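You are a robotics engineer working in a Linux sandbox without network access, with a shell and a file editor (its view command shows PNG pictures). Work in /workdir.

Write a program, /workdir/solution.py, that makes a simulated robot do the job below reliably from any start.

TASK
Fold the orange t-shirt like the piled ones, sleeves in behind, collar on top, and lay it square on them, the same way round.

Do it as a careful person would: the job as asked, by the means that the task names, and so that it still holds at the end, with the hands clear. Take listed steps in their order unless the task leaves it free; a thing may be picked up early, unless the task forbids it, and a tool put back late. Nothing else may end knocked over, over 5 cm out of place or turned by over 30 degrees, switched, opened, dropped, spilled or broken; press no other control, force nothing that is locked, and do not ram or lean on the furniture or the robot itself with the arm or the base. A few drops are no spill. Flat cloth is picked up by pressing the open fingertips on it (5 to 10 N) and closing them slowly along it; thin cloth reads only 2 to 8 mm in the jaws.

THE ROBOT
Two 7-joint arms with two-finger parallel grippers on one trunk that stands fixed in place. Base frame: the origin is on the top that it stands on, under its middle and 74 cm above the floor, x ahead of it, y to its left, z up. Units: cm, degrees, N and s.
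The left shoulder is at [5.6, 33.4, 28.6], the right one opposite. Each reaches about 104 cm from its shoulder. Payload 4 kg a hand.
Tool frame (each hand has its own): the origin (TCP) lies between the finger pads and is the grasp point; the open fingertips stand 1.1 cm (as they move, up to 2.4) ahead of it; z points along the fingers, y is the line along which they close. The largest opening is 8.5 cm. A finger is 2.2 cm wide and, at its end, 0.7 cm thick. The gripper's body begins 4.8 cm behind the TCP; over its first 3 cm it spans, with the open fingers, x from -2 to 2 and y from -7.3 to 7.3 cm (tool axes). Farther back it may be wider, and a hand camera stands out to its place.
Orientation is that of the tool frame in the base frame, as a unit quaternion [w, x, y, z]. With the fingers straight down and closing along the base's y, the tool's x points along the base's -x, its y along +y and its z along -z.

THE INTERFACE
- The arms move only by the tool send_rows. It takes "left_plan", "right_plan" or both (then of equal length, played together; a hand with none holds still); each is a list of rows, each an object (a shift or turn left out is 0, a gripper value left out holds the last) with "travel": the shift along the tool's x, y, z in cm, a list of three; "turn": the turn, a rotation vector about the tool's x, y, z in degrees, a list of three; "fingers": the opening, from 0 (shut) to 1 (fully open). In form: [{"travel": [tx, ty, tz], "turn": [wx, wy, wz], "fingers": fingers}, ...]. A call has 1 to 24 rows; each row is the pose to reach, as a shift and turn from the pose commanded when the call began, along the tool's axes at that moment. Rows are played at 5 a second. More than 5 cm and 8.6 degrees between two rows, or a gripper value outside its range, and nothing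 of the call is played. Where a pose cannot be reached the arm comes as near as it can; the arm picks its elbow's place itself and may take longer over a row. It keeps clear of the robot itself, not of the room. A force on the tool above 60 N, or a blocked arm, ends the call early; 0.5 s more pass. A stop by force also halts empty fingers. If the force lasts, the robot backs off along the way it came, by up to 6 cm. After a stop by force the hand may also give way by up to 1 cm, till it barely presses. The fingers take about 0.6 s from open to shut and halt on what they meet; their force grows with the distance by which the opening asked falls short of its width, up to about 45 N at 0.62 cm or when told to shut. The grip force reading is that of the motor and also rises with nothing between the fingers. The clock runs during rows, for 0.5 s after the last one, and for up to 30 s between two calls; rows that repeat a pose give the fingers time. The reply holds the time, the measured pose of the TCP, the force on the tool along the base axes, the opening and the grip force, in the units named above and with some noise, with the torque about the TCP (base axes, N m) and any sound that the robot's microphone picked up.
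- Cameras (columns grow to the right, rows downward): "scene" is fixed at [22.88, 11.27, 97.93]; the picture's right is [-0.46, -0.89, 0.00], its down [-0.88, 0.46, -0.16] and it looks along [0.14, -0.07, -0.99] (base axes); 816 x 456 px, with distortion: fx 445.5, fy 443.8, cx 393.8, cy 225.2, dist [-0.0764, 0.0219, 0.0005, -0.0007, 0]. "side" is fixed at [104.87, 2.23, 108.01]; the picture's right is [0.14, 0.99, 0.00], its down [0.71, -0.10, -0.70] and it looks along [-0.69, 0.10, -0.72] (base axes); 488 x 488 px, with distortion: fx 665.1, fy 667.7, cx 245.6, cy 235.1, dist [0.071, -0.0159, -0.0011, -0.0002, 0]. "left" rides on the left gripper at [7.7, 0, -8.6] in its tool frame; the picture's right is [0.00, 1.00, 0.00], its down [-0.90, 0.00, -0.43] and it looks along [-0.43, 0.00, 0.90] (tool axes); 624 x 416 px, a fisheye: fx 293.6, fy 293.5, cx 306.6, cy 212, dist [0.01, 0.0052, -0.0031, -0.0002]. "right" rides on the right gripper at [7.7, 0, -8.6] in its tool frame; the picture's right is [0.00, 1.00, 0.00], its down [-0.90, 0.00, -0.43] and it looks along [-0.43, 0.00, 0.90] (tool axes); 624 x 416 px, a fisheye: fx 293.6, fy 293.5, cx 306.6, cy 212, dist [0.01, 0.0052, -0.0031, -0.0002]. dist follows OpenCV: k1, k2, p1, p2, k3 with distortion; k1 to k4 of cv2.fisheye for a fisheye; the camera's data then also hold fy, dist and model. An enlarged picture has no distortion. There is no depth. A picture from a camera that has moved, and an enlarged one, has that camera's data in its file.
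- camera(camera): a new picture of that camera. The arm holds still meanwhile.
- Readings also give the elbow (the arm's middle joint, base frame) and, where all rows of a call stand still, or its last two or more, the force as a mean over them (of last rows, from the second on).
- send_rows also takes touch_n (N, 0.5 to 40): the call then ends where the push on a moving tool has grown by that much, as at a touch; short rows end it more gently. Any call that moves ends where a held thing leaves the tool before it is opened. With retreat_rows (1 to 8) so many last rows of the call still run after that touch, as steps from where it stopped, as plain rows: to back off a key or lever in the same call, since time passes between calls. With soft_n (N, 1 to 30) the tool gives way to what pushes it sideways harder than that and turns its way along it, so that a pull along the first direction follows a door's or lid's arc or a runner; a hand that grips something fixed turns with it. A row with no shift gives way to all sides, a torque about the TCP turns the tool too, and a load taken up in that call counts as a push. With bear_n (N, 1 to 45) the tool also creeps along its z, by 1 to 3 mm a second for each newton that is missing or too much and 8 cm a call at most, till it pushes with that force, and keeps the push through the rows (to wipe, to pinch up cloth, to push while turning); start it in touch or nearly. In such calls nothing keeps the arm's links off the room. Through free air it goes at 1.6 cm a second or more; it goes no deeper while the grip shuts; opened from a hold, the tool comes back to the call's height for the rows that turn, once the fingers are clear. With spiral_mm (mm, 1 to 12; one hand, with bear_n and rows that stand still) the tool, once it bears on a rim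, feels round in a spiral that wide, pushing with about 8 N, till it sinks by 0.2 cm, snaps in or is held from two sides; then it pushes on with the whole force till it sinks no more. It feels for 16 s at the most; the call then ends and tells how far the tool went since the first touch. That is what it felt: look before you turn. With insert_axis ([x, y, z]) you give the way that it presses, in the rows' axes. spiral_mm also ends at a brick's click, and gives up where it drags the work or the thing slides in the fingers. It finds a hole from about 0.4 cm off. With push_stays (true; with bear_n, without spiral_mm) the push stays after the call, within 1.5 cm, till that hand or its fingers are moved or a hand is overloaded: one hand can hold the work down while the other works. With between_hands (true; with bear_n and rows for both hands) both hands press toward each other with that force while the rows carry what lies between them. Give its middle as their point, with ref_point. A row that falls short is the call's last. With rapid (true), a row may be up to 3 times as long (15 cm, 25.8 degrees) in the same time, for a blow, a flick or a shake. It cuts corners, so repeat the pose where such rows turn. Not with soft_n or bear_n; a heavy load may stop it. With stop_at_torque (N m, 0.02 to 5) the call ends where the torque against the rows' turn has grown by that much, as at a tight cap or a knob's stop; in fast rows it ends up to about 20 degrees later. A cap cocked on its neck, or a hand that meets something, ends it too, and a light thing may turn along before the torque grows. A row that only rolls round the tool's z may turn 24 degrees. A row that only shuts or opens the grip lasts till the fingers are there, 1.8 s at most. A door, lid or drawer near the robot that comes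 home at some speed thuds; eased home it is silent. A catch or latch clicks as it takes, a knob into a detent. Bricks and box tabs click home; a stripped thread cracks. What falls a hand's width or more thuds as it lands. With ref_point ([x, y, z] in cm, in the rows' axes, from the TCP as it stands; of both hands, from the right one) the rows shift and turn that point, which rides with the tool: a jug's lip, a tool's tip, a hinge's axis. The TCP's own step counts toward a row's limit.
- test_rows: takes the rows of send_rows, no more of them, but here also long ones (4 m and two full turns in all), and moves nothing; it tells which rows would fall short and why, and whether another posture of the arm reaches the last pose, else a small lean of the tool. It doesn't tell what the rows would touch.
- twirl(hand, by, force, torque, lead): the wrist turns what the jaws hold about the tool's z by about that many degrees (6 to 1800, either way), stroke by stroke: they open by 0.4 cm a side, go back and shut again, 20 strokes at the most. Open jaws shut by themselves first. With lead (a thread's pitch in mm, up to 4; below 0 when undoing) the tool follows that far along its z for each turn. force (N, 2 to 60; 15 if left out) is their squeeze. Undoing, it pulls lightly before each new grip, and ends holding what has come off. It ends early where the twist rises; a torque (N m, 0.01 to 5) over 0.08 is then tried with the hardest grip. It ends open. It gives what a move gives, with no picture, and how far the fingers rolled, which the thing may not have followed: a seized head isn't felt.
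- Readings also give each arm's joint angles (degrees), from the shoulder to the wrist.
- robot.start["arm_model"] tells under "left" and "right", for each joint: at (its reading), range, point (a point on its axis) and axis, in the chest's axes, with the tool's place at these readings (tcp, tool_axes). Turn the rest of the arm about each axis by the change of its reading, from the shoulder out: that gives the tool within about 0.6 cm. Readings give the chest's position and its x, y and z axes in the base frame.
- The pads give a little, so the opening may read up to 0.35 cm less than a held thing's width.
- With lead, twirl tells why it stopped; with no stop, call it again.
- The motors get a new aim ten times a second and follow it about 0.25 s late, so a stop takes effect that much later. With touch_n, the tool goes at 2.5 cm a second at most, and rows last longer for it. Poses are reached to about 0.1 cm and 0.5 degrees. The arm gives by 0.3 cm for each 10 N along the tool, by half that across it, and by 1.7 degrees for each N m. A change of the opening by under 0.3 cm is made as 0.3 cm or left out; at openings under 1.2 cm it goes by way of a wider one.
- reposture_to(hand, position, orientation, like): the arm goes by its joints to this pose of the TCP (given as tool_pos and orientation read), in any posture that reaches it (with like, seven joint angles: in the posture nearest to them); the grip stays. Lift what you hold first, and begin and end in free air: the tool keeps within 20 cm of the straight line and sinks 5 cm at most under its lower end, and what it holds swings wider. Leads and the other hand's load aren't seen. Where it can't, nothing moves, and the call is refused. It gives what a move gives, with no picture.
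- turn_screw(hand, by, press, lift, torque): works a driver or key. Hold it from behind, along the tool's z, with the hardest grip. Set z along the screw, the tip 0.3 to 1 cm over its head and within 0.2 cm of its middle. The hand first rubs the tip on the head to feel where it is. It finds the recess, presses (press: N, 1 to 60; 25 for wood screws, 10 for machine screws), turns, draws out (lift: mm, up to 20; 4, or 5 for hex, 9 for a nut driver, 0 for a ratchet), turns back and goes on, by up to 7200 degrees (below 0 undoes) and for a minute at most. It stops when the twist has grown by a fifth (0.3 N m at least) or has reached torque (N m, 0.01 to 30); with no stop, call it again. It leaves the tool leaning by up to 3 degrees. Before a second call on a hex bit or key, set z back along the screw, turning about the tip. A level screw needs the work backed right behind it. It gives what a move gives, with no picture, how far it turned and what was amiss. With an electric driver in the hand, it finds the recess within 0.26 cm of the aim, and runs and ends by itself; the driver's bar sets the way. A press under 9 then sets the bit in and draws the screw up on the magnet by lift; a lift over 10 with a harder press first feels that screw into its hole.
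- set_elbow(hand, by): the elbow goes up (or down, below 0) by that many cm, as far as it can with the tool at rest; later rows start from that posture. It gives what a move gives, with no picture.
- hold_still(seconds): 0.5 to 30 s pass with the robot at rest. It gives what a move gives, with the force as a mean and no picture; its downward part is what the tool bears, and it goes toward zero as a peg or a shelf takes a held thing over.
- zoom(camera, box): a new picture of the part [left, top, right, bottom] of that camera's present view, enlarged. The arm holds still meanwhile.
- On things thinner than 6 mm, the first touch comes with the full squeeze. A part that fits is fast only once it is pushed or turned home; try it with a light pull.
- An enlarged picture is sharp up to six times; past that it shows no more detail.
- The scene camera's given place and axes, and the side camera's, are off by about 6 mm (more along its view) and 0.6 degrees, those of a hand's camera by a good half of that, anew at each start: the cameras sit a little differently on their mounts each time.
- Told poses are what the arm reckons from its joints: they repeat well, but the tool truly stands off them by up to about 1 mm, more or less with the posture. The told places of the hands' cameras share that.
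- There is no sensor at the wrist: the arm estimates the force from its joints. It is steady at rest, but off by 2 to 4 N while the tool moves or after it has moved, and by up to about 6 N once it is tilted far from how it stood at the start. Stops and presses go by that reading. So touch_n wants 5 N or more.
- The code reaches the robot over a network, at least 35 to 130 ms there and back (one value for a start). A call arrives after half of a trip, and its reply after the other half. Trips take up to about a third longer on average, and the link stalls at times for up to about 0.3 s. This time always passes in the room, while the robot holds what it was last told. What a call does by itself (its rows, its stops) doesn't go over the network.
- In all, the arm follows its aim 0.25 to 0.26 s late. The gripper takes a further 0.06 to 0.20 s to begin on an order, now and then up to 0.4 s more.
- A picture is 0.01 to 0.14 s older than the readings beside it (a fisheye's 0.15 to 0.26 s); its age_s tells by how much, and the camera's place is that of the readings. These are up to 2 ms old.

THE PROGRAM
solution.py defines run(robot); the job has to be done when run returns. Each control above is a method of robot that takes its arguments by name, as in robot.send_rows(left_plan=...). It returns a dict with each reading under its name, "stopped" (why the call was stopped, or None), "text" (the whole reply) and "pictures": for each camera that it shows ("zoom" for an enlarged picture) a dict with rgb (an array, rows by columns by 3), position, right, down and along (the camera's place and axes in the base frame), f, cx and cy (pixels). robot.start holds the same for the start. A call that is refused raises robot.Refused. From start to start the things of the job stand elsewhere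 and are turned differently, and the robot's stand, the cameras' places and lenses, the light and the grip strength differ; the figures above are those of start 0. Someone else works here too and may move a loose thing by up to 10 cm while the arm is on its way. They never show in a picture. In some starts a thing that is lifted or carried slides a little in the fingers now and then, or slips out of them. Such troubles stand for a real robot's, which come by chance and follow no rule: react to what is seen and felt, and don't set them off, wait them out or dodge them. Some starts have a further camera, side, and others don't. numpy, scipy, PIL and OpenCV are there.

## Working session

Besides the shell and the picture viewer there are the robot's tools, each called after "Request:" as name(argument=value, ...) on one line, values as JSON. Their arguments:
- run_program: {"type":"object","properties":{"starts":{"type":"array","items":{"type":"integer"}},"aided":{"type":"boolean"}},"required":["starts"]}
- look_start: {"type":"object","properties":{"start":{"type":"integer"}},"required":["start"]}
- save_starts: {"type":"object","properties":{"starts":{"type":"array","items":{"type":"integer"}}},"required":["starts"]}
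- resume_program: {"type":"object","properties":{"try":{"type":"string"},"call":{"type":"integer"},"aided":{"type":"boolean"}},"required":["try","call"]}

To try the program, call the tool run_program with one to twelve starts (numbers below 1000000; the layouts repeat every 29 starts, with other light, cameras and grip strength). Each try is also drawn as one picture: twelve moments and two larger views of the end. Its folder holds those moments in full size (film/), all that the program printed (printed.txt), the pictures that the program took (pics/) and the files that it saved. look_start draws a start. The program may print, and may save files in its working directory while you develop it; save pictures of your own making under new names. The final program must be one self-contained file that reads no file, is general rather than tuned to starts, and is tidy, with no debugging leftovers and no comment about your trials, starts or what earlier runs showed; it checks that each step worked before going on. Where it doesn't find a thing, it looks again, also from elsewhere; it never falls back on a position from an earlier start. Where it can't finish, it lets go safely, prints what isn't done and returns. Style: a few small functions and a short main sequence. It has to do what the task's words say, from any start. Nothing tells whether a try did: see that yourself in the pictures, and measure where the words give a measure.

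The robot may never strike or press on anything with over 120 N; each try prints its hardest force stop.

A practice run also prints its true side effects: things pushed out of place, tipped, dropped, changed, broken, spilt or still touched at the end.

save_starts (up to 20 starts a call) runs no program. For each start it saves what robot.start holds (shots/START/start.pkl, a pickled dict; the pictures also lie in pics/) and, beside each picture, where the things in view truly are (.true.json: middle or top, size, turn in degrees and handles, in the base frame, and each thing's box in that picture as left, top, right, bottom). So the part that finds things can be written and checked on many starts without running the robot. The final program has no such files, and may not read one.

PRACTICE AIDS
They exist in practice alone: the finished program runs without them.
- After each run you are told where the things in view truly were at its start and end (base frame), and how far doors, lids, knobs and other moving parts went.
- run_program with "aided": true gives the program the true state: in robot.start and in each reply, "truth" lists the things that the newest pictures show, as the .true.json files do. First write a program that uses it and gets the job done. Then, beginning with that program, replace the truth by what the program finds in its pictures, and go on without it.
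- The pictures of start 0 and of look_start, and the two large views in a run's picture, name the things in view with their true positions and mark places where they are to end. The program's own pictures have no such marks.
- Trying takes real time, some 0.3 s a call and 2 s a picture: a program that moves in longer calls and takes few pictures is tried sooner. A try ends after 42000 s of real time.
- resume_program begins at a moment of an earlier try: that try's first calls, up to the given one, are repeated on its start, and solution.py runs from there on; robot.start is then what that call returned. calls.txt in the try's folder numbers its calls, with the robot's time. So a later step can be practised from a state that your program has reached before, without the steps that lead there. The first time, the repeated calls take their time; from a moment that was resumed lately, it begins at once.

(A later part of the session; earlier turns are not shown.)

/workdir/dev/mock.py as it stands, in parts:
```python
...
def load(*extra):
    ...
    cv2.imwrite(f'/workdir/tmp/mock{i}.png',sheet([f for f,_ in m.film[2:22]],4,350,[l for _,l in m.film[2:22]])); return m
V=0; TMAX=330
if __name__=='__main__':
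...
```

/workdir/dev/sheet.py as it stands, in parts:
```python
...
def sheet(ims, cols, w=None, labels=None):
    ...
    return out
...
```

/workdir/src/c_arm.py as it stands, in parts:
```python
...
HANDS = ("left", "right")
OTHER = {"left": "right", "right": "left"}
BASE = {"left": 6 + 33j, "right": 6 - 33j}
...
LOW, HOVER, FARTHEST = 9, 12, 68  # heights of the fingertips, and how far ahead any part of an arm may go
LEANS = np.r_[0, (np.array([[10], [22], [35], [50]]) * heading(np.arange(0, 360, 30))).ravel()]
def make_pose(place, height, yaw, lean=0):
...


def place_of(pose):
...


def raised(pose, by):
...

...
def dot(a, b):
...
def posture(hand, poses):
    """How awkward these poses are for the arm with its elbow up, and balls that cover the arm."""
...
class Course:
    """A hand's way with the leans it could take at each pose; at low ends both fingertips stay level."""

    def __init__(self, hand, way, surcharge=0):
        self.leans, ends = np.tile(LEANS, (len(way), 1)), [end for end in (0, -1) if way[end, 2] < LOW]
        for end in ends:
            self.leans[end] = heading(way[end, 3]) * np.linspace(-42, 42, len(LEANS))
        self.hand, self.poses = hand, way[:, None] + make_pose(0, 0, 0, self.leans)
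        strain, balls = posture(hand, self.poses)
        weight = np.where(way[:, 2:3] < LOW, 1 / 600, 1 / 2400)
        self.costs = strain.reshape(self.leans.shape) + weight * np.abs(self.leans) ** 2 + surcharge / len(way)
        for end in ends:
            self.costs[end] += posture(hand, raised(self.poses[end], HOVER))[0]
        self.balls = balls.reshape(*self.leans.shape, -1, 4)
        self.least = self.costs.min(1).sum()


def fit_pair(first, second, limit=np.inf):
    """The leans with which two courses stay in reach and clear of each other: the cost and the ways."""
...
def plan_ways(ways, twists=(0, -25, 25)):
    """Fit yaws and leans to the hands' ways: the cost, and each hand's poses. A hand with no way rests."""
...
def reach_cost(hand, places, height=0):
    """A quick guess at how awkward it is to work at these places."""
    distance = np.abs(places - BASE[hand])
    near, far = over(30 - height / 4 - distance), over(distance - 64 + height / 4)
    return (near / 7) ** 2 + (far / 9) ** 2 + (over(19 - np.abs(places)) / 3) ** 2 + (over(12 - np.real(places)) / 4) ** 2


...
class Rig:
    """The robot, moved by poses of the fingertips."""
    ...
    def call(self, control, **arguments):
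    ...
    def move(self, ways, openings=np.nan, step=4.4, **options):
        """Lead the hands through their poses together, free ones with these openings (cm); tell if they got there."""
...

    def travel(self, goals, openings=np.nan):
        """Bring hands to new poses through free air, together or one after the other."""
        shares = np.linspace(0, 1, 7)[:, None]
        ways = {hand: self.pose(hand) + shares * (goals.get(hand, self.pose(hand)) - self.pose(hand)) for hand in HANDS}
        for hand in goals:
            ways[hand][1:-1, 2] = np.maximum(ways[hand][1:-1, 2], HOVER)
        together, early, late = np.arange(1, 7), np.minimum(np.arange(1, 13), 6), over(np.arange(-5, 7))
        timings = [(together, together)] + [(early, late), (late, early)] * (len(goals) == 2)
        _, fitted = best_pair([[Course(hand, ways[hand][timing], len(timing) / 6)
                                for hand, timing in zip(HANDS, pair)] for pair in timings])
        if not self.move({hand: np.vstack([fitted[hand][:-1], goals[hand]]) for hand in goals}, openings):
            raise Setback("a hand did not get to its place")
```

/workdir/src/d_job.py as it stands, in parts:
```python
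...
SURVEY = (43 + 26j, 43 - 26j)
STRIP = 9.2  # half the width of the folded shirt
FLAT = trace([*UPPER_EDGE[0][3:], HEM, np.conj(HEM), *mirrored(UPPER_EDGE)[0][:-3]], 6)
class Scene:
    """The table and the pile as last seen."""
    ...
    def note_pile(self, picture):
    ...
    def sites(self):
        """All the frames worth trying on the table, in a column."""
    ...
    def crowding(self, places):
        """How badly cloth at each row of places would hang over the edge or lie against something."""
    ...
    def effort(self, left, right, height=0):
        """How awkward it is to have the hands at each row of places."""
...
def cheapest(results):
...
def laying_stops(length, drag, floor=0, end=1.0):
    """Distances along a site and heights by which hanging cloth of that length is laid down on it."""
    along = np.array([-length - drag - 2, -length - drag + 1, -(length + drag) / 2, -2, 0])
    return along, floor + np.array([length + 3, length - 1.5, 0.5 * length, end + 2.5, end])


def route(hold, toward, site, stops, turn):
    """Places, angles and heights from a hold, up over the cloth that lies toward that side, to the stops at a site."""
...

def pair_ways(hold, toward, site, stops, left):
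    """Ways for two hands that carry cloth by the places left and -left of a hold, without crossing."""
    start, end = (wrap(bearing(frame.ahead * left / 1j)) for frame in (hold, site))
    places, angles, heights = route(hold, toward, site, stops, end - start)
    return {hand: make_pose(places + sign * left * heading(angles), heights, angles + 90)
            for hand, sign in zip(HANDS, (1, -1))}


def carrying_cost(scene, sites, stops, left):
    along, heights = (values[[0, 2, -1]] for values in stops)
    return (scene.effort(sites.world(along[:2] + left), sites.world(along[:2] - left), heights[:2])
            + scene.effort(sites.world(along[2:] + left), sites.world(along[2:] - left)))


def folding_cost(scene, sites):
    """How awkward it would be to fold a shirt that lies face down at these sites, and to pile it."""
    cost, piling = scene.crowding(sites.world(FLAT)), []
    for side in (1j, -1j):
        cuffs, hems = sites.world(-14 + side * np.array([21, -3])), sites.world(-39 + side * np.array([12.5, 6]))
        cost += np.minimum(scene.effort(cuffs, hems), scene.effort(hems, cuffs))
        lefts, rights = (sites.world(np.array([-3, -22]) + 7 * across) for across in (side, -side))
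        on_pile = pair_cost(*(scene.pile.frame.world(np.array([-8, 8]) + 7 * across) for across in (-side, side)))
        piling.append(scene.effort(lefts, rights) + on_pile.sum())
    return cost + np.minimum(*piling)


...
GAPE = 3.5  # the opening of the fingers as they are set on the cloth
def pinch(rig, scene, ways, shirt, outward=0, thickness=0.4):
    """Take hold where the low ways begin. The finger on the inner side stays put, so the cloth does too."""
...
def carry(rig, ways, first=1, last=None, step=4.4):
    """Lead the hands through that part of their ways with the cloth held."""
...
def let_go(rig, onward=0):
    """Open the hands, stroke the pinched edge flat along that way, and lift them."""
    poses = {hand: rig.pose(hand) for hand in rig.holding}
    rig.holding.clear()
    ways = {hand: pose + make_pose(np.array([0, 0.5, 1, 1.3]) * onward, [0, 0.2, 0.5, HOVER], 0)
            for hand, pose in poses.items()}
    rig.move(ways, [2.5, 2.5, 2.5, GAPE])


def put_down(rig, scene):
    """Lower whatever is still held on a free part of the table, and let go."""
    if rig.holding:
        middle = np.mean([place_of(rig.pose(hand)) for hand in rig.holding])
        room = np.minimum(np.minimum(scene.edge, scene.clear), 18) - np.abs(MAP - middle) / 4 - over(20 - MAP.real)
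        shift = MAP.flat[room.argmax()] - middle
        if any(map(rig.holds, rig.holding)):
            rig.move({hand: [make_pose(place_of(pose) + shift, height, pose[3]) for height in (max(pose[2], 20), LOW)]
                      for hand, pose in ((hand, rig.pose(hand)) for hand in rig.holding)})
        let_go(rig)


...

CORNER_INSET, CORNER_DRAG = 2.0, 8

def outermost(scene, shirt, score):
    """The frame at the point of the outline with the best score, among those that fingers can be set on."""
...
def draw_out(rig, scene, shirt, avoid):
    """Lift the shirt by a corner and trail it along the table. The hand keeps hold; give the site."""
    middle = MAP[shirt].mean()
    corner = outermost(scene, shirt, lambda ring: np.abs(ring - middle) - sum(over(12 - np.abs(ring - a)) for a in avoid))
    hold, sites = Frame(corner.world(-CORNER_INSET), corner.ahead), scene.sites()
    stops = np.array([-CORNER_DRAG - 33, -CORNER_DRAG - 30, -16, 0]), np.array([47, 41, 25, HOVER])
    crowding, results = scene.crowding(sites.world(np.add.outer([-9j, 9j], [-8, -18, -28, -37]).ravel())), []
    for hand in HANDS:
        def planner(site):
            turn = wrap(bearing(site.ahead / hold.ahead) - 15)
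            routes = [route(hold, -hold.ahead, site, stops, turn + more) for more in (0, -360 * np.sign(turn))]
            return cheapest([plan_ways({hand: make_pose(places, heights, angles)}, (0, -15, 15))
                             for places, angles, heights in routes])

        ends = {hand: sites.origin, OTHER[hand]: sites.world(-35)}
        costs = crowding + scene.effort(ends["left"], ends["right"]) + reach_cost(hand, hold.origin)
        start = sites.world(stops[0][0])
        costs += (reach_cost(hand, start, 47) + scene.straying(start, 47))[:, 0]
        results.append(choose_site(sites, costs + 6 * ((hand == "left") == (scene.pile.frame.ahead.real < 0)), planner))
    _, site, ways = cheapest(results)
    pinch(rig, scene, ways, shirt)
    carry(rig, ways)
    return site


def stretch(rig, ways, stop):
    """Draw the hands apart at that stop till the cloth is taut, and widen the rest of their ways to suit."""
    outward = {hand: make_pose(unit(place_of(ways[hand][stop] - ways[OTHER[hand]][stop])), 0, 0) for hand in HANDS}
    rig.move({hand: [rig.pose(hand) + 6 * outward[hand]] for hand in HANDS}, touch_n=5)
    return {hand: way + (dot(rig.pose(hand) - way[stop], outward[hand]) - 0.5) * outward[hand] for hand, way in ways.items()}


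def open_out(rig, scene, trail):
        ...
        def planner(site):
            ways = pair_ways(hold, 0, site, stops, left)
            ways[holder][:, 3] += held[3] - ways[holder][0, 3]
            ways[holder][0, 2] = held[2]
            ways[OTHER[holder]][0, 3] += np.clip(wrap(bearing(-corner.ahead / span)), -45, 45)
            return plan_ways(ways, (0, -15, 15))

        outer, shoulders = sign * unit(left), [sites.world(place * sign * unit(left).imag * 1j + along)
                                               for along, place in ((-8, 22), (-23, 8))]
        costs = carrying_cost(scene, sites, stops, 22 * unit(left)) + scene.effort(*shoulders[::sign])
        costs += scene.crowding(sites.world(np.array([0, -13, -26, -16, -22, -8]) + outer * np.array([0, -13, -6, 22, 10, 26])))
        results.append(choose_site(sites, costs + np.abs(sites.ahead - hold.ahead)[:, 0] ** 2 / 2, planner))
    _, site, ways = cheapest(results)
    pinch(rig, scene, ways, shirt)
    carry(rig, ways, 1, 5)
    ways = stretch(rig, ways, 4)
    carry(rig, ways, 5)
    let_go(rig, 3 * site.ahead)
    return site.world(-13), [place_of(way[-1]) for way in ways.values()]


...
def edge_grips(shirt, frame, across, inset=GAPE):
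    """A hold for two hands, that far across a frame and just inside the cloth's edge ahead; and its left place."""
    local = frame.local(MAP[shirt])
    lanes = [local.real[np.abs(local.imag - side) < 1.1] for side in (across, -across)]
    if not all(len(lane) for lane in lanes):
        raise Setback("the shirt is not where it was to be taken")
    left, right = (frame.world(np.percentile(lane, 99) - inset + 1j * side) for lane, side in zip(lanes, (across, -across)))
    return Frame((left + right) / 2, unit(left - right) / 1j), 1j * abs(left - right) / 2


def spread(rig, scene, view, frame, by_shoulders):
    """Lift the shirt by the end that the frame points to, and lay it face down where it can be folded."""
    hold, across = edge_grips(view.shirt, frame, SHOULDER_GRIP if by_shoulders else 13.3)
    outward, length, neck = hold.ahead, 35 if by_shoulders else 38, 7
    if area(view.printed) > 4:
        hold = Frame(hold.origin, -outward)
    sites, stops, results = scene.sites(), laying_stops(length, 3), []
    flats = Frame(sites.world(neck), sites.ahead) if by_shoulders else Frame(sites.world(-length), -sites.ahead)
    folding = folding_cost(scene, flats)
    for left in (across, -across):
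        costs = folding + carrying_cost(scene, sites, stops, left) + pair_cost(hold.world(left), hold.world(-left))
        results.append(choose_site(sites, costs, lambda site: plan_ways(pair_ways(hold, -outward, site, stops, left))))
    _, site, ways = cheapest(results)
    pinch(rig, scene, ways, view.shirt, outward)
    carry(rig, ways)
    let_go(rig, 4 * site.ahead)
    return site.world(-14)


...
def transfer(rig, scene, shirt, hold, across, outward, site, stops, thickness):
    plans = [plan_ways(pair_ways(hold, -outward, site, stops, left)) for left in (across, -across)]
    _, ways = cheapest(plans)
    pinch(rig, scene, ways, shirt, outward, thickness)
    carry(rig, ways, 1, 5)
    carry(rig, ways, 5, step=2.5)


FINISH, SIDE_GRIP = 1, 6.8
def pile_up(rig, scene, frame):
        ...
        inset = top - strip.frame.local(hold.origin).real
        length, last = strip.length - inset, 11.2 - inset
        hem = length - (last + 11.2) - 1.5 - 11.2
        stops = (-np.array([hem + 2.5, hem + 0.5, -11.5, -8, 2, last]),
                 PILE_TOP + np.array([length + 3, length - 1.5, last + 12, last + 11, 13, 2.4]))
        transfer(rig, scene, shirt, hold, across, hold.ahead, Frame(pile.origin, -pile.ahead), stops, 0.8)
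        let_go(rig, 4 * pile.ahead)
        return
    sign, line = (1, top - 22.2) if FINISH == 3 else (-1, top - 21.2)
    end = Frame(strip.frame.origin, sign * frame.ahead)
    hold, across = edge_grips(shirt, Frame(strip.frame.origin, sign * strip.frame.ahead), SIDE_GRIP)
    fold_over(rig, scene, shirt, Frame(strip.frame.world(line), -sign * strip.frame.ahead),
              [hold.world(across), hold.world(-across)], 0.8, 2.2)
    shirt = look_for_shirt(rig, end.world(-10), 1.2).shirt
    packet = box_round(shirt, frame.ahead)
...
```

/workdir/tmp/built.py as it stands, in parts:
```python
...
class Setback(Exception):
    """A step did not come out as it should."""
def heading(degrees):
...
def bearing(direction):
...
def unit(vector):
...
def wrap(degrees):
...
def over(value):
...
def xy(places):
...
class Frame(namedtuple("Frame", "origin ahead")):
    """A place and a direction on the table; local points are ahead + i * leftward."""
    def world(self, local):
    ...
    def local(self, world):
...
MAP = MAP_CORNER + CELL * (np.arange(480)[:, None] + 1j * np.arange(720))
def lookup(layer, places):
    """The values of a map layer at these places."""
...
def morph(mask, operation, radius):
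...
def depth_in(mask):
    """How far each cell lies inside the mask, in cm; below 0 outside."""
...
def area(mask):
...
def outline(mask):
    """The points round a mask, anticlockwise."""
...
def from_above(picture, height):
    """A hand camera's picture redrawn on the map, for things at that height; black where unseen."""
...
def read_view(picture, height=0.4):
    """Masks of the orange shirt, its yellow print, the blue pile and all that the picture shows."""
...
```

View /workdir/tmp/mock10.png

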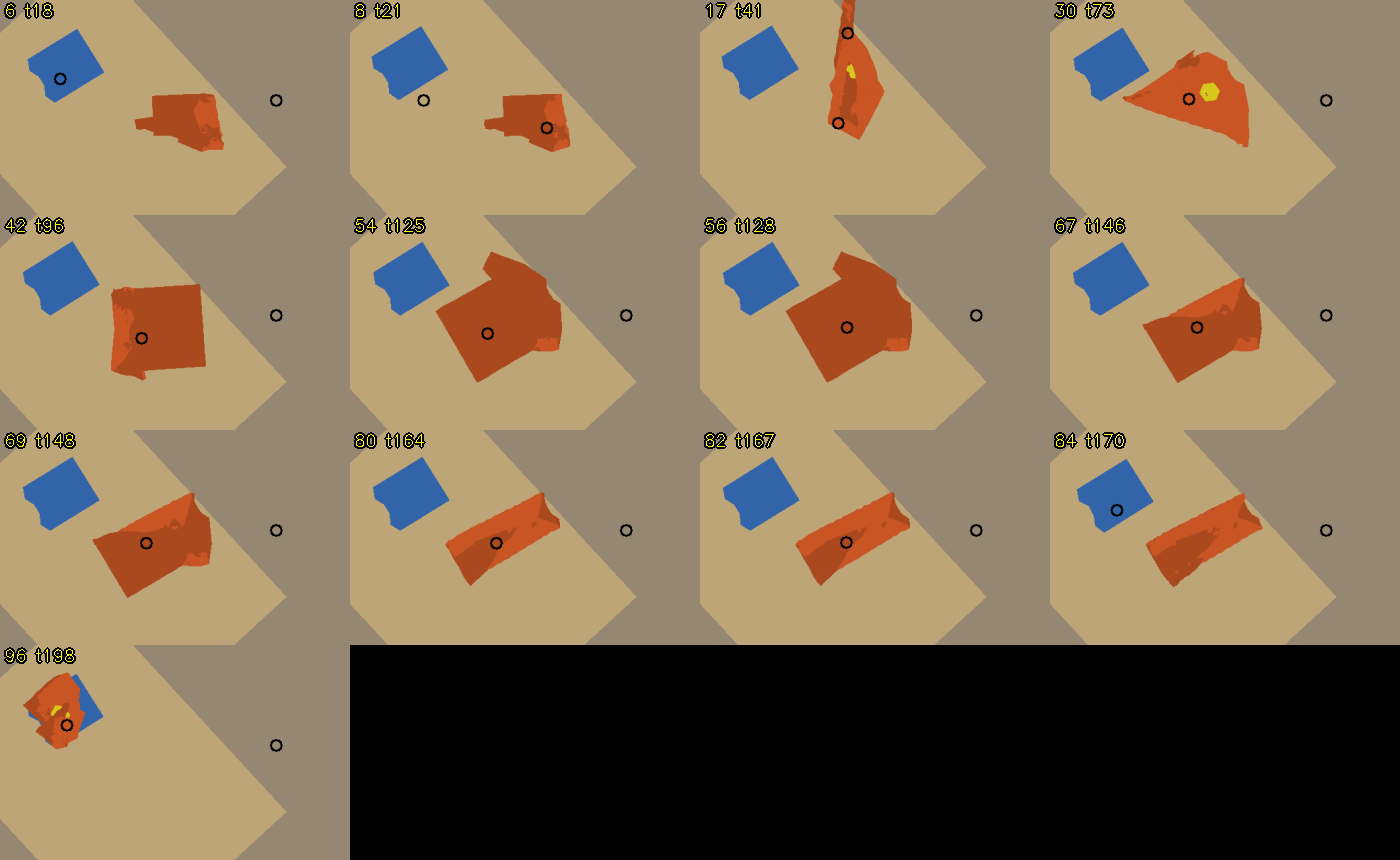

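```bash
cd /workdir; python3 - <<'EOF'
s=open('src/c_arm.py').read()
s=s.replace('''    def travel(self, goals, openings=np.nan):''','''    def glide(self, ways, openings=np.nan):
        """Like move, with the hands leaning further where reach or the other hand asks for it."""
        stops = len(next(iter(ways.values())))
        _, fitted = fit_pair(*(Course(hand, ways.get(hand, np.tile(self.pose(hand), (stops, 1)))) for hand in HANDS))
        return self.move({hand: fitted[hand] for hand in ways}, openings)

    def travel(self, goals, openings=np.nan):''')
open('src/c_arm.py','w').write(s)

s=open('src/d_job.py').read()
s=s.replace('''def pair_ways(hold, toward, site, stops, left):
    """Ways for two hands that carry cloth by the places left and -left of a hold, without crossing."""
    start, end = (wrap(bearing(frame.ahead * left / 1j)) for frame in (hold, site))
    places, angles, heights = route(hold, toward, site, stops, end - start)
    return {hand: make_pose(places + sign * left * heading(angles), heights, angles + 90)
''','''def solo_plan(hand, hold, toward, site, stops, yaw=0):
    """The plan for one hand that carries cloth by a hold, turning it either way round."""
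    turn = wrap(bearing(site.ahead / hold.ahead))
    routes = [route(hold, toward, site, stops, turn + more) for more in (0, -360 * np.sign(turn))]
    return [make_pose(places, heights, angles + yaw) for places, angles, heights in routes]


def pair_ways(hold, toward, site, stops, left, widening=1):
    """Ways for two hands that carry cloth by the places left and -left of a hold, without crossing."""
    start, end = (wrap(bearing(frame.ahead * left / 1j)) for frame in (hold, site))
    places, angles, heights = route(hold, toward, site, stops, end - start)
    left = left * np.where(np.arange(len(places)) > HANGING, widening, 1)
    return {hand: make_pose(places + sign * left * heading(angles), heights, angles + 90)
''')
s=s.replace("STRIP = 9.2","HANGING = 4  # the stop of a route at which the cloth hangs ready to be laid\nSTRIP = 9.2")
s=s.replace('''            turn = wrap(bearing(site.ahead / hold.ahead) - 15)
            routes = [route(hold, -hold.ahead, site, stops, turn + more) for more in (0, -360 * np.sign(turn))]
            return cheapest([plan_ways({hand: make_pose(places, heights, angles)}, (0, -15, 15))
                             for places, angles, heights in routes])
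''','''            ways = solo_plan(hand, Frame(hold.origin, hold.ahead * heading(15)), -hold.ahead, site, stops, -15)
            later = make_pose(0, 20, wrap(bearing(BASE[hand].imag * 1j / site.ahead)))
            return cheapest([plan_ways({hand: np.vstack([way, way[-1] + later])}, (0, -15, 15)) for way in ways])
''')
s=s.replace("""    pinch(rig, scene, ways, shirt)
    carry(rig, ways)
    return site
""","""    pinch(rig, scene, ways, shirt)
    carry(rig, ways, 1, HANGING + 1)
    carry(rig, ways, HANGING + 1, -1)
    return site
""")
s=s.replace('''def stretch(rig, ways, stop):
    """Draw the hands apart at that stop till the cloth is taut, and widen the rest of their ways to suit."""
    outward = {hand: make_pose(unit(place_of(ways[hand][stop] - ways[OTHER[hand]][stop])), 0, 0) for hand in HANDS}
    rig.move({hand: [rig.pose(hand) + 6 * outward[hand]] for hand in HANDS}, touch_n=5)
    return {hand: way + (dot(rig.pose(hand) - way[stop], outward[hand]) - 0.5) * outward[hand] for hand, way in ways.items()}
''','''def stretch(rig, ways):
    """Draw the hands apart till the hanging cloth is taut, and fit the rest of their ways to that width."""
    outward = {hand: make_pose(unit(place_of(ways[hand][-1] - ways[OTHER[hand]][-1])), 0, 0) for hand in HANDS}
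    reach = (52 - abs(place_of(rig.pose("left") - rig.pose("right")))) / 2
    rig.move({hand: [rig.pose(hand) + reach * outward[hand]] for hand in HANDS}, touch_n=5)
    return {hand: way + (dot(rig.pose(hand) - way[-1], outward[hand]) - 0.5) * outward[hand] for hand, way in ways.items()}
''')
s=s.replace("ways = pair_ways(hold, 0, site, stops, left)","ways = pair_ways(hold, 0, site, stops, left, 46 / abs(span))")
s=s.replace("""    carry(rig, ways, 1, 5)
    ways = stretch(rig, ways, 4)
    carry(rig, ways, 5)
""","""    carry(rig, ways, 1, HANGING + 1)
    ways = stretch(rig, ways)
    carry(rig, ways, HANGING + 1)
""")
s=s.replace("carrying_cost(scene, sites, stops, 22 * unit(left))","carrying_cost(scene, sites, stops, 23 * unit(left))")
s=s.replace("costs + np.abs(sites.ahead - hold.ahead)[:, 0] ** 2 / 2, planner))","costs + np.abs(sites.ahead - hold.ahead)[:, 0] ** 2 / 2 + FACE_UP * (outer.imag < 0), planner))")
s=s.replace("CORNER_INSET, CORNER_DRAG = 2.0, 8","CORNER_INSET, CORNER_DRAG, FACE_UP = 2.0, 8, 5")
s=s.replace('''    lanes = [local.real[np.abs(local.imag - side) < 1.1] for side in (across, -across)]
    if not all(len(lane) for lane in lanes):
        raise Setback("the shirt is not where it was to be taken")
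    left, right = (frame.world(np.percentile(lane, 99) - inset + 1j * side) for lane, side in zip(lanes, (across, -across)))
''','''    left, right = (frame.world(local[np.argmax(local.real - 4 * np.abs(local.imag - side))] - inset)
                   for side in (across, -across))
''').replace('''    local = frame.local(MAP[shirt])
    left, right''','''    local = frame.local(MAP[morph(shirt, cv2.MORPH_OPEN, 1)])
    left, right''')
s=s.replace('''    pinch(rig, scene, ways, view.shirt, outward)
    carry(rig, ways)
''','''    pinch(rig, scene, ways, view.shirt, outward)
    carry(rig, ways, 1, HANGING + 1)
    carry(rig, ways, HANGING + 1)
''')
s=s.replace('''    ways = {hand: pose + make_pose(np.array([0, 0.5, 1, 1.3]) * onward, [0, 0.2, 0.5, HOVER], 0)
            for hand, pose in poses.items()}
    rig.move(ways, [2.5, 2.5, 2.5, GAPE])
''','''    rig.move({hand: pose + make_pose(np.array([0, 0.5, 1]) * onward, [0, 0.2, 0.8], 0) for hand, pose in poses.items()}, 2.5)
    rig.glide({hand: raised(rig.pose(hand), np.array([HOVER])) for hand in poses})
''')
s=s.replace("            rig.move({hand: [make_pose(place_of(pose) + shift, height, pose[3]) for height in (max(pose[2], 20), LOW)]\n","            rig.glide({hand: make_pose(place_of(pose) + shift, [max(pose[2], 20), LOW], pose[3])\n")
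s=s.replace('''    plans = [plan_ways(pair_ways(hold, -outward, site, stops, left)) for left in (across, -across)]
''','''    plans = [plan_ways(pair_ways(hold, -outward, site, stops, left)) for left in (across, -across)] if FINISH != 6 else [
        plan_ways({hand: way}, (0,)) for hand in HANDS for way in solo_plan(hand, hold, -outward, site, stops, 90)]
''')
s=s.replace("if FINISH == 3 else","if FINISH != 5 else")
s=s.replace("    cost, piling = scene.crowding(sites.world(FLAT)), []","    cost, piling = scene.crowding(sites.world(np.r_[FLAT, -44 + 10j, -44, -44 - 10j])), []")
open('src/d_job.py','w').write(s)
EOF
cat > dev/harness.py <<'EOF'
import time as _time, sys as _sys
_LOG = open('log.txt', 'w'); _T0 = _time.time(); _N = [0]
def log(*a): print(*a, file=_LOG, flush=True)
def _r(v, n=1): return str(np.round(np.asarray(v, float), n).tolist()).replace(' ', '').replace('.0,', ',').replace('.0]', ']')
def _c(z): return '(%.1f,%.1f)' % (np.real(z), np.imag(z))
def _where():
    f = _sys._getframe(2); st = []
    while f:
        if f.f_globals is globals() and not f.f_code.co_name.startswith(('_', '<')) and f.f_code.co_name not in ('call', 'move', 'run', 'picture'): st.append(f.f_code.co_name)
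        f = f.f_back
    return '/'.join(st[::-1][-3:])
class _Out(BaseException): pass
_call = Rig.call
def _logged(self, control, **k):
    if _time.time() - _T0 > WALL and not self.holding: raise _Out()
    r = _call(self, control, **k); _N[0] += 1
    head = '%d t%.1f w%d %s %s' % (_N[0], r['time_s'], _time.time() - _T0, _where(), k.get('camera', ''))
    if control == 'camera':
        for t in r.get('truth') or []:
            if 'own_corners' in t: head += ' TRUTH own %s neck %s open %s top %s' % (_r(t['own_corners']), _r(t['neck']), t['lies_open'], t['top_z'])
    else:
        for h in HANDS:
            if h + '_plan' in k or k.get('hand') == h: head += ' | %s %s F%s w%s ff%.0f q%s' % (h[0], _r(self.pose(h)), _r(r[h + '_force'], 0), r[h + '_grip_width'], r[h + '_finger_force'], _r(r[h + '_joint angles'], 0))
        odd = [l for l in r['text'].split('\n') if l and not l.startswith(('left_', 'right_', 'chest', 'time', 'truth'))]
        if r['stopped'] or odd: head += ' !! %s %s' % (r['stopped'], str(odd)[:200] if not r['stopped'] else '')
    log(head); return r
Rig.call = _logged
def _spy(name, after):
    f = globals()[name]
    def _g(*a, **k):
        r = f(*a, **k); after(r, *a, **k); return r
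    globals()[name] = _g
def _shots(r, rig, *a, **k):
    for c in ('scene', 'side'):
        if c in rig.robot.start['pictures']: rig.call('camera', camera=c)
_spy('carry', _shots)
_spy('match', lambda r, m, e, *a: log('   match n%d %.2f at %s %.0f area %d' % (sum(map(len, e)), r[1], _c(r[0].origin), bearing(r[0].ahead), area(m))))
_spy('choose_site', lambda r, *a: log('   site %.1f %s %.0f' % (r[0], _c(r[1].origin), bearing(r[1].ahead))))
_spy('find_pile', lambda r, *a: log('   pile', r and '%s %.1f %.1f x %.1f' % (_c(r.frame.origin), bearing(r.frame.ahead), r.length, r.width)))
_spy('box_round', lambda r, *a: log('   box %s %.1f %.1f x %.1f' % (_c(r.frame.origin), bearing(r.frame.ahead), r.length, r.width)))
_run = run
def run(robot):
    v = VARIANTS.get(robot.start['left_tool_pos'][0], {}); globals().update(v); log(v)
    try: _run(robot)
    except _Out: print('wall')
    except Exception:
        import traceback; log(traceback.format_exc()); print('EXC')
WALL = 6000
VARIANTS = {}
EOF
export OMP_NUM_THREADS=1 OPENBLAS_NUM_THREADS=1; (python3 dev/mock.py 1 5 7 10 FINISH=3 > tmp/m1.txt 2>&1 &  python3 dev/mock.py 12 17 24 26 FINISH=6 > tmp/m2.txt 2>&1; wait); cat tmp/m1.txt tmp/m2.txt | cut -c1-600
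```

```text
1 A t 318 held 117 cpu 6 wall 27 |draw_o c1 |open_o c16 |draw_o c0 the shirt has been moved |draw_o c1 |open_o c1 |spread c0 |spread c5 |fold_o c0 |fold_o c0 |fold_o c0 |fold_o c1 |fold_o c0 |transf c0 off by 2.9 
      s:open_o/carry=101#25l[7,31,26,-55,16,16] s:open_o/let_go=11#55l[30,35,2,-95,2,26] s:spread/let_go=10#82l[30,30,2,-125,-6,-9] s:pile_u/let_go=11#161l[62,32,6,66,-5,-11]
5 B t 333 held 163 cpu 7 wall 31 |draw_o c0 |open_o c0 |draw_o c0 |open_o c0 |draw_o c1 |open_o c1 |draw_o c0 |open_o c0 |spread c0 |spread c8 |spread c0 |spread c7 |fold_o c1 |fold_o c0 
      s:spread/let_go=15#117l[6,-19,2,-55,0,0]
7 A t 332 held 162 cpu 6 wall 29 |draw_o c1 |open_o c2 |draw_o c0 |open_o c0 |draw_o c0 |open_o c0 |draw_o c0 |open_o c0 |spread c0 |spread c2 |fold_o c0 |fold_o c2 |fold_o c0 
      c:open_o/pinch/travel=1#18 c:open_o/pinch=-1#20 s:open_o/carry=16#25l[6,27,25,-45,-12,20] s:open_o/let_go=9#69l[27,34,2,-95,3,35] s:pile_u/fold_o/let_go=8#159r[13,24,3,46,6,6]
10 A t 332 held 207 cpu 6 wall 38 |draw_o c0 |open_o c0 |draw_o c0 |open_o c0 |draw_o c0 |open_o c0 |draw_o c0 |open_o c0 |draw_o c0 |open_o c0 |draw_o c0 the shirt has been moved |draw_o c0 |open_o c0 |draw_o c0 
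      s:open_o/let_go=10#93l[28,33,2,-95,3,30]
12 C t 220 held 69 cpu 4 wall 16 |draw_o c0 |open_o c0 |spread c0 |spread c0 |fold_o c0 |fold_o c0 |fold_o c1 |transf c0 off by 4.8 
      s:look_f/look_a/travel=9#7l[11,16,46,-75,3,-12] s:spread/let_go=15#52r[22,39,2,155,-27,13] c:pile_u/fold_o/carry=1#94 c:pile_u/fold_o/let_go=2#95 s:pile_u/fold_o/let_go=25#95r[29,42,3,204,16,7] c:fold_o/let_go/glide=0#96
17 A t 330 held 173 cpu 6 wall 35 |draw_o c1 |open_o c16 |spread c52 the shirt has been moved |draw_o c0 |open_o c0 |spread c0 |spread c0 |draw_o c0 |open_o c0 |draw_o c0 the shirt is not in the fingers |draw_o c0 |open_o c1 |draw_o c0 |open_o c20 
      s:open_o/carry=23#23l[9,32,37,-55,-8,-3] s:spread/pinch/travel=96#30r[63,28,13,-74,-11,37] s:look_f/look_a/travel=47#32r[61,26,14,-68,-10,36] c:draw_o/pinch/travel=0#141
24 A t 204 held 70 cpu 4 wall 14 |draw_o c0 |open_o c0 |spread c0 |spread c0 |fold_o c0 |fold_o c0 |fold_o c0 |transf c0 off by 4.5 
      s:open_o/let_go=13#27r[62,12,2,-45,11,-11] s:pile_u/fold_o/let_go=21#95r[12,25,3,58,5,7]
26 B t 332 held 176 cpu 7 wall 36 |draw_o c0 |open_o c0 |spread c6 |spread c6 |draw_o c0 |open_o c5 |draw_o c0 |open_o c5 |spread c0 the shirt is not in the fingers |draw_o c0 |open_o c4 |spread c0 the shirt is not in the fingers |draw_o c2 |open_o c0 
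      s:look_f/look_a/travel=18#30r[20,-32,46,2,12,0] s:spread/pinch/travel=10#32r[21,-33,44,5,7,0]
```

View /workdir/tmp/mock5.png

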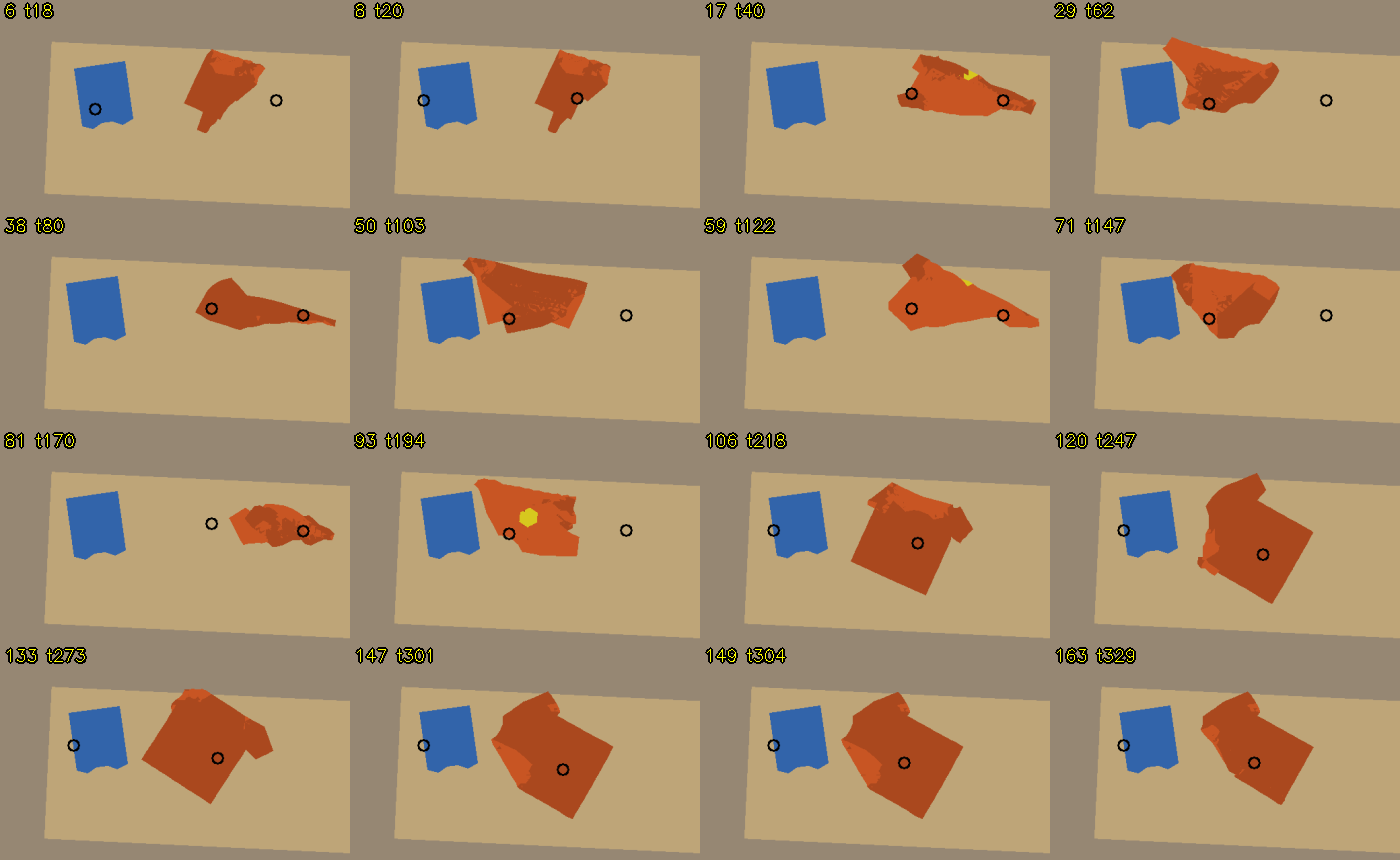

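```bash
cd /workdir; python3 - <<'EOF'
s=open('src/d_job.py').read()
s=s.replace('''    along = np.array([-length - drag - 2, -length - drag + 1, -(length + drag) / 2, -2, 0])
    return along, floor + np.array([length + 3, length - 1.5, 0.5 * length, end + 2.5, end])
''','''    shares = np.array([0.96, 0.72, 0.48, 0.24])
    along = np.r_[-length - drag - 2, -(length + drag) * shares, -2, 0]
    return along, floor + np.r_[length + 3, length * shares + 0.5, end + 2.5, end]
''')
s=s.replace('''    along, heights = (values[[0, 2, -1]] for values in stops)
    return (scene.effort(sites.world(along[:2] + left), sites.world(along[:2] - left), heights[:2])
            + scene.effort(sites.world(along[2:] + left), sites.world(along[2:] - left)))
''','''    along, heights = (values[[0, 2, 3, 4]] for values in stops)
    return (0.7 * scene.effort(sites.world(along + left), sites.world(along - left), heights)
            + scene.effort(sites.world(left), sites.world(-left)))
''')
s=s.replace('''    rig.move({hand: pose + make_pose(np.array([0, 0.5, 1]) * onward, [0, 0.2, 0.8], 0) for hand, pose in poses.items()}, 2.5)
    rig.glide({hand: raised(rig.pose(hand), np.array([HOVER])) for hand in poses})
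''','''    stroke = make_pose(np.array([0, 0.5, 1, 1]) * onward, [0, 0.2, 0.8, HOVER], 0)
    rig.glide({hand: pose + stroke for hand, pose in poses.items()}, 2.5)
''')
open('src/d_job.py','w').write(s)
s=open('src/c_arm.py').read()
s=s.replace('''at low ends both fingertips stay level."""''','''at low ones both fingertips stay level."""''')
s=s.replace('''        self.leans, ends = np.tile(LEANS, (len(way), 1)), [end for end in (0, -1) if way[end, 2] < LOW]
        for end in ends:
            self.leans[end] = heading(way[end, 3]) * np.linspace(-42, 42, len(LEANS))
''','''        low = way[:, 2:3] < LOW
        self.leans = np.where(low, heading(way[:, 3:4]) * np.linspace(-42, 42, len(LEANS)), LEANS)
''').replace('''        weight = np.where(way[:, 2:3] < LOW, 1 / 600, 1 / 2400)
        self.costs = strain.reshape(self.leans.shape) + weight * np.abs(self.leans) ** 2 + surcharge / len(way)
        for end in ends:
            self.costs[end] += posture(hand, raised(self.poses[end], HOVER))[0]
''','''        self.costs = strain.reshape(self.leans.shape) + np.abs(self.leans) ** 2 / np.where(low, 900, 2400) + surcharge / len(way)
        if low[0]:
            self.costs[0] += posture(hand, raised(self.poses[0], HOVER))[0]
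''').replace("return (near / 7) ** 2 + (far / 9) ** 2 +","return (near / 7) ** 2 + (over(near - 8) / 3) ** 2 + (far / 9) ** 2 +")
open('src/c_arm.py','w').write(s)
EOF
cat > tmp/t8.py <<'EOF'
import sys,glob; sys.path.insert(0,'/workdir/dev')
from mock import *
S=load(); ims=[];lab=[]
for d in sorted(glob.glob('/workdir/runs/011_*')):
    n=int(d.split('start')[1]); P=[cam.load(d+'/pics/'+p+'.png') for p in ('005_left','006_right')]; t=time.time()
    sc=S.Scene(P); [sc.note_pile(p) for p in P]; t=time.time()-t; k=max((0,1),key=lambda k:S.area(S.read_view(P[k]).shirt)); v=S.read_view(P[k]); mid=S.MAP[v.shirt].mean()
    c=S.outermost(sc,v.shirt,lambda r:np.abs(r-mid)); tr=json.load(open(f'/workdir/shots/{n%29}/pics/000_scene.true.json'))['things'][0]
    im=S.from_above(P[k],.4)[...,::-1].copy(); Q=lambda z:tuple(np.rint(S.xy(z-S.MAP_CORNER)[::-1]*4).astype(int).tolist())
    cv2.line(im,Q(c.world(-2)),Q(c.world(4)),(0,255,0),1); cv2.circle(im,Q(complex(*tr['own_corners'][3][:2])),3,(255,255,255),1); im[np.abs(sc.edge)<.3]=(255,0,255)
    x,y=Q(mid); ims.append(im[max(0,y-90):y+90,x-90:x+90][::-1,::-1].copy()); lab.append('%d %.1fs'%(n%29,t))
cv2.imwrite('/workdir/tmp/a.png',sheet(ims,6,240,lab))
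EOF
export OMP_NUM_THREADS=1 OPENBLAS_NUM_THREADS=1; python3 tmp/t8.py; sed -i 's/TMAX=330/TMAX=250/' dev/mock.py; (python3 dev/mock.py 9 7 10 20 3 FINISH=5 > tmp/m1.txt 2>&1 &  python3 dev/mock.py 12 24 25 6 11 FINISH=1 > tmp/m2.txt 2>&1; wait); cat tmp/m1.txt tmp/m2.txt | cut -c1-500
```

```text
9 C t 225 held 71 cpu 5 wall 17 |draw_o c1 |open_o c0 |spread c0 |spread c2 |fold_o c0 |fold_o c0 |fold_o c0 |fold_o c0 |transf c0 off by 5.5 
      s:look_f/look_a/travel=19#7l[16,24,46,-42,9,-8] s:draw_o/pinch/travel=10#9l[17,23,44,-44,7,-4] s:spread/let_go/glide=25#51r[26,37,2,-15,-7,2] c:fold_o/pinch/travel=0#91 c:pile_u/fold_o/pinch=0#94
7 A t 209 held 77 cpu 5 wall 17 |draw_o c1 |open_o c17 |spread c0 |spread c3 |fold_o c0 |fold_o c2 |fold_o c0 |transf c0 off by 3.9 
      c:open_o/pinch/travel=1#18 c:open_o/pinch=0#20 s:open_o/carry=121#24r[8,-1,35,263,-25,43] s:open_o/stretc=147#25r[8,-4,35,263,-25,43]
10 A t 251 held 127 cpu 5 wall 21 |draw_o c0 |open_o c76 |draw_o c0 |open_o c0 |draw_o c0 |open_o c0 |spread c0 |spread c3 |fold_o c0 |fold_o c0 
      s:open_o/carry=26#26r[19,-2,1,-107,-1,-3] s:open_o/let_go/glide=101#27r[16,-1,13,253,-44,22]
20 B t 251 held 155 cpu 4 wall 27 |draw_o c0 |open_o c1 |draw_o c0 |open_o c1 |draw_o c0 |open_o c1 |draw_o c0 |open_o c1 the shirt is not in the fingers |draw_o c1 |open_o c0 |draw_o c15 
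      s:look_f/look_a/travel=18#108r[20,-34,46,-5,12,-1] s:draw_o/pinch/travel=13#110r[20,-35,45,-9,8,-3] s:draw_o/carry=14#115r[23,-32,50,-106,10,0]
3 A t 204 held 72 cpu 4 wall 16 |draw_o c0 |open_o c33 |spread c0 |spread c0 |fold_o c0 |fold_o c0 |fold_o c0 |transf c0 off by 3.9 
      s:open_o/carry=11#25l[26,45,1,-85,1,-14] s:open_o/let_go/glide=15#26l[24,46,2,-85,2,-17]
12 C t 191 held 67 cpu 4 wall 15 |draw_o c0 |open_o c0 |spread c0 |spread c2 |fold_o c0 |fold_o c0 |transf c0 off by 2.9 
      s:look_f/look_a/travel=9#7l[11,16,46,-75,3,-12] s:spread/let_go/glide=25#50r[24,39,2,-25,-24,11]
24 A t 208 held 76 cpu 4 wall 15 |draw_o c0 |open_o c42 |spread c0 |spread c7 |fold_o c0 |fold_o c0 |transf c139 off by 3.0 
      s:open_o/carry=16#26r[19,3,1,-95,0,0] s:open_o/let_go/glide=20#27r[16,3,2,-95,0,2] c:spread/let_go/glide=1#39 c:transf/pinch/travel=8#85 s:transf/pinch/travel=28#85r[21,25,13,254,6,16] s:pile_u/transf/pinch=26#88l[14,16,2,84,2,16] c:pile_u/transf/pinch=5#88 s:transf/pinch/press_=31#90l[14,16,0,84,2,16] c:transf/pinch/press_=5#89 s:pile_u/transf/carry=58#92r[34,23,35,-114,44,11] c:pile_u/transf/carry=8#92 s:pile_u/let_go/glide=13#95l[52,52,7,-136,19,19]
25 B t 250 held 104 cpu 6 wall 21 |draw_o c1 |open_o c0 |spread c0 |spread c1 |spread c0 |spread c2 |spread c1 |spread c1 |spread c1 
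      s:look_f/look_a/travel=18#28r[20,-34,46,-5,12,-1] s:spread/pinch/travel=13#30r[20,-35,45,-9,9,-2] s:spread/let_go/glide=23#54l[51,-24,2,-135,-12,-12]
6 B t 251 held 123 cpu 6 wall 24 |draw_o c1 |open_o c0 |draw_o c0 |open_o c0 |draw_o c0 |open_o c1 |spread c0 |spread c0 |spread c2 |spread c2 |spread c1 
      
11 A t 251 held 105 cpu 5 wall 20 |draw_o c0 |open_o c85 |draw_o c0 |open_o c5 |spread c2 |fold_o c0 |fold_o c0 |fold_o c0 |fold_o c0 |transf c20 
      s:open_o/carry=30#27r[19,-6,3,-116,-2,-3] s:open_o/let_go/glide=96#28r[15,-5,13,244,-31,31] s:look_f/look_a/travel=109#29r[15,-6,14,248,-30,29] c:transf/pinch/travel=2#115 s:pile_u/transf/pinch=17#118l[15,19,2,41,-31,-28] c:pile_u/transf/pinch=2#118 s:transf/pinch/press_=19#120l[15,19,0,41,-31,-28] c:transf/pinch/press_=3#119 s:pile_u/transf/carry=52#122l[16,15,8,41,-17,-23] c:pile_u/transf/carry=2#122 c:pile_u/let_go/glide=0#125 s:pile_u/let_go/glide=18#125r[40,41,15,19,31,44]
```

View /workdir/tmp/a.png

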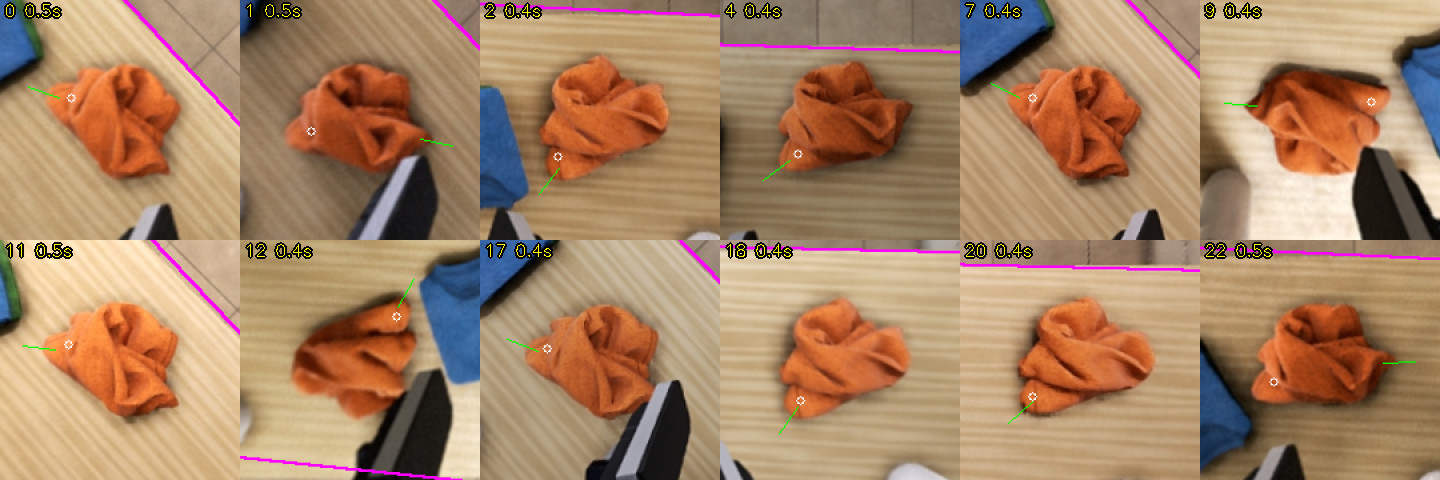

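```bash
cd /workdir; cat > tmp/t9.py <<'EOF'
import sys,glob; sys.path.insert(0,'/workdir/dev')
from mock import *
S=load()
def margin(ring,score,s1): near=np.abs(ring-s1)<5; return score[near].max()-score[~(np.abs(ring-s1)<9)].max()
for d in sorted(glob.glob('/workdir/runs/011_*')):
    n=int(d.split('start')[1]); P=[cam.load(d+'/pics/'+p+'.png') for p in ('005_left','006_right')]; M=[S.read_view(p).shirt for p in P]
    s1=complex(*json.load(open(f'/workdir/shots/{n%29}/pics/000_scene.true.json'))['things'][0]['own_corners'][3][:2]); out=[]
    for m in M:
        r=S.outline(m); mid=S.MAP[m].mean(); r2=S.outline(S.morph(m,cv2.MORPH_OPEN,2.5)); out.append('a%d plain %.1f open %.1f'%(S.area(m),margin(r,np.abs(r-mid),s1),margin(r2,np.abs(r2-mid),s1)))
    b=M[0]&M[1]; r=S.outline(b); mid=S.MAP[b].mean(); h=S.lookup(S.depth_in(M[0]|M[1]),r)
    print(n%29,out,'both %.1f %.1f %.1f'%tuple(margin(r,np.abs(r-mid)-k*h,s1) for k in (0,.5,1)))
EOF
python3 tmp/t9.py
```

```text
0 ['a340 plain 1.3 open 0.3', 'a364 plain 0.2 open 1.5'] both 1.0 0.8 0.6
1 ['a360 plain 0.7 open 1.0', 'a379 plain -0.1 open 0.9'] both 0.1 -0.0 -0.4
2 ['a378 plain 0.7 open 1.1', 'a370 plain -0.2 open 0.7'] both 0.5 0.6 0.6
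4 ['a360 plain 0.3 open 0.5', 'a362 plain 0.3 open 0.9'] both 0.7 0.6 0.5
7 ['a358 plain 0.8 open 0.9', 'a364 plain 0.1 open 1.5'] both 0.3 0.1 -0.1
9 ['a371 plain -0.1 open 0.4', 'a368 plain 1.2 open 1.2'] both 0.2 -0.2 -0.6
11 ['a341 plain 0.7 open 0.9', 'a360 plain 0.1 open 1.3'] both 0.7 0.8 0.9
12 ['a312 plain -0.2 open -0.1', 'a356 plain 1.0 open 0.8'] both 0.2 0.2 0.3
17 ['a330 plain 0.5 open 0.7', 'a362 plain 1.6 open 1.7'] both 1.2 1.4 1.5
18 ['a362 plain 0.7 open 0.6', 'a354 plain 0.0 open 1.1'] both 0.6 0.8 0.9
20 ['a368 plain 0.3 open 0.2', 'a359 plain 0.2 open 1.2'] both -0.1 -0.5 -0.4
22 ['a368 plain 1.0 open 1.0', 'a372 plain 0.5 open 1.3'] both 0.4 -0.0 -0.4
```

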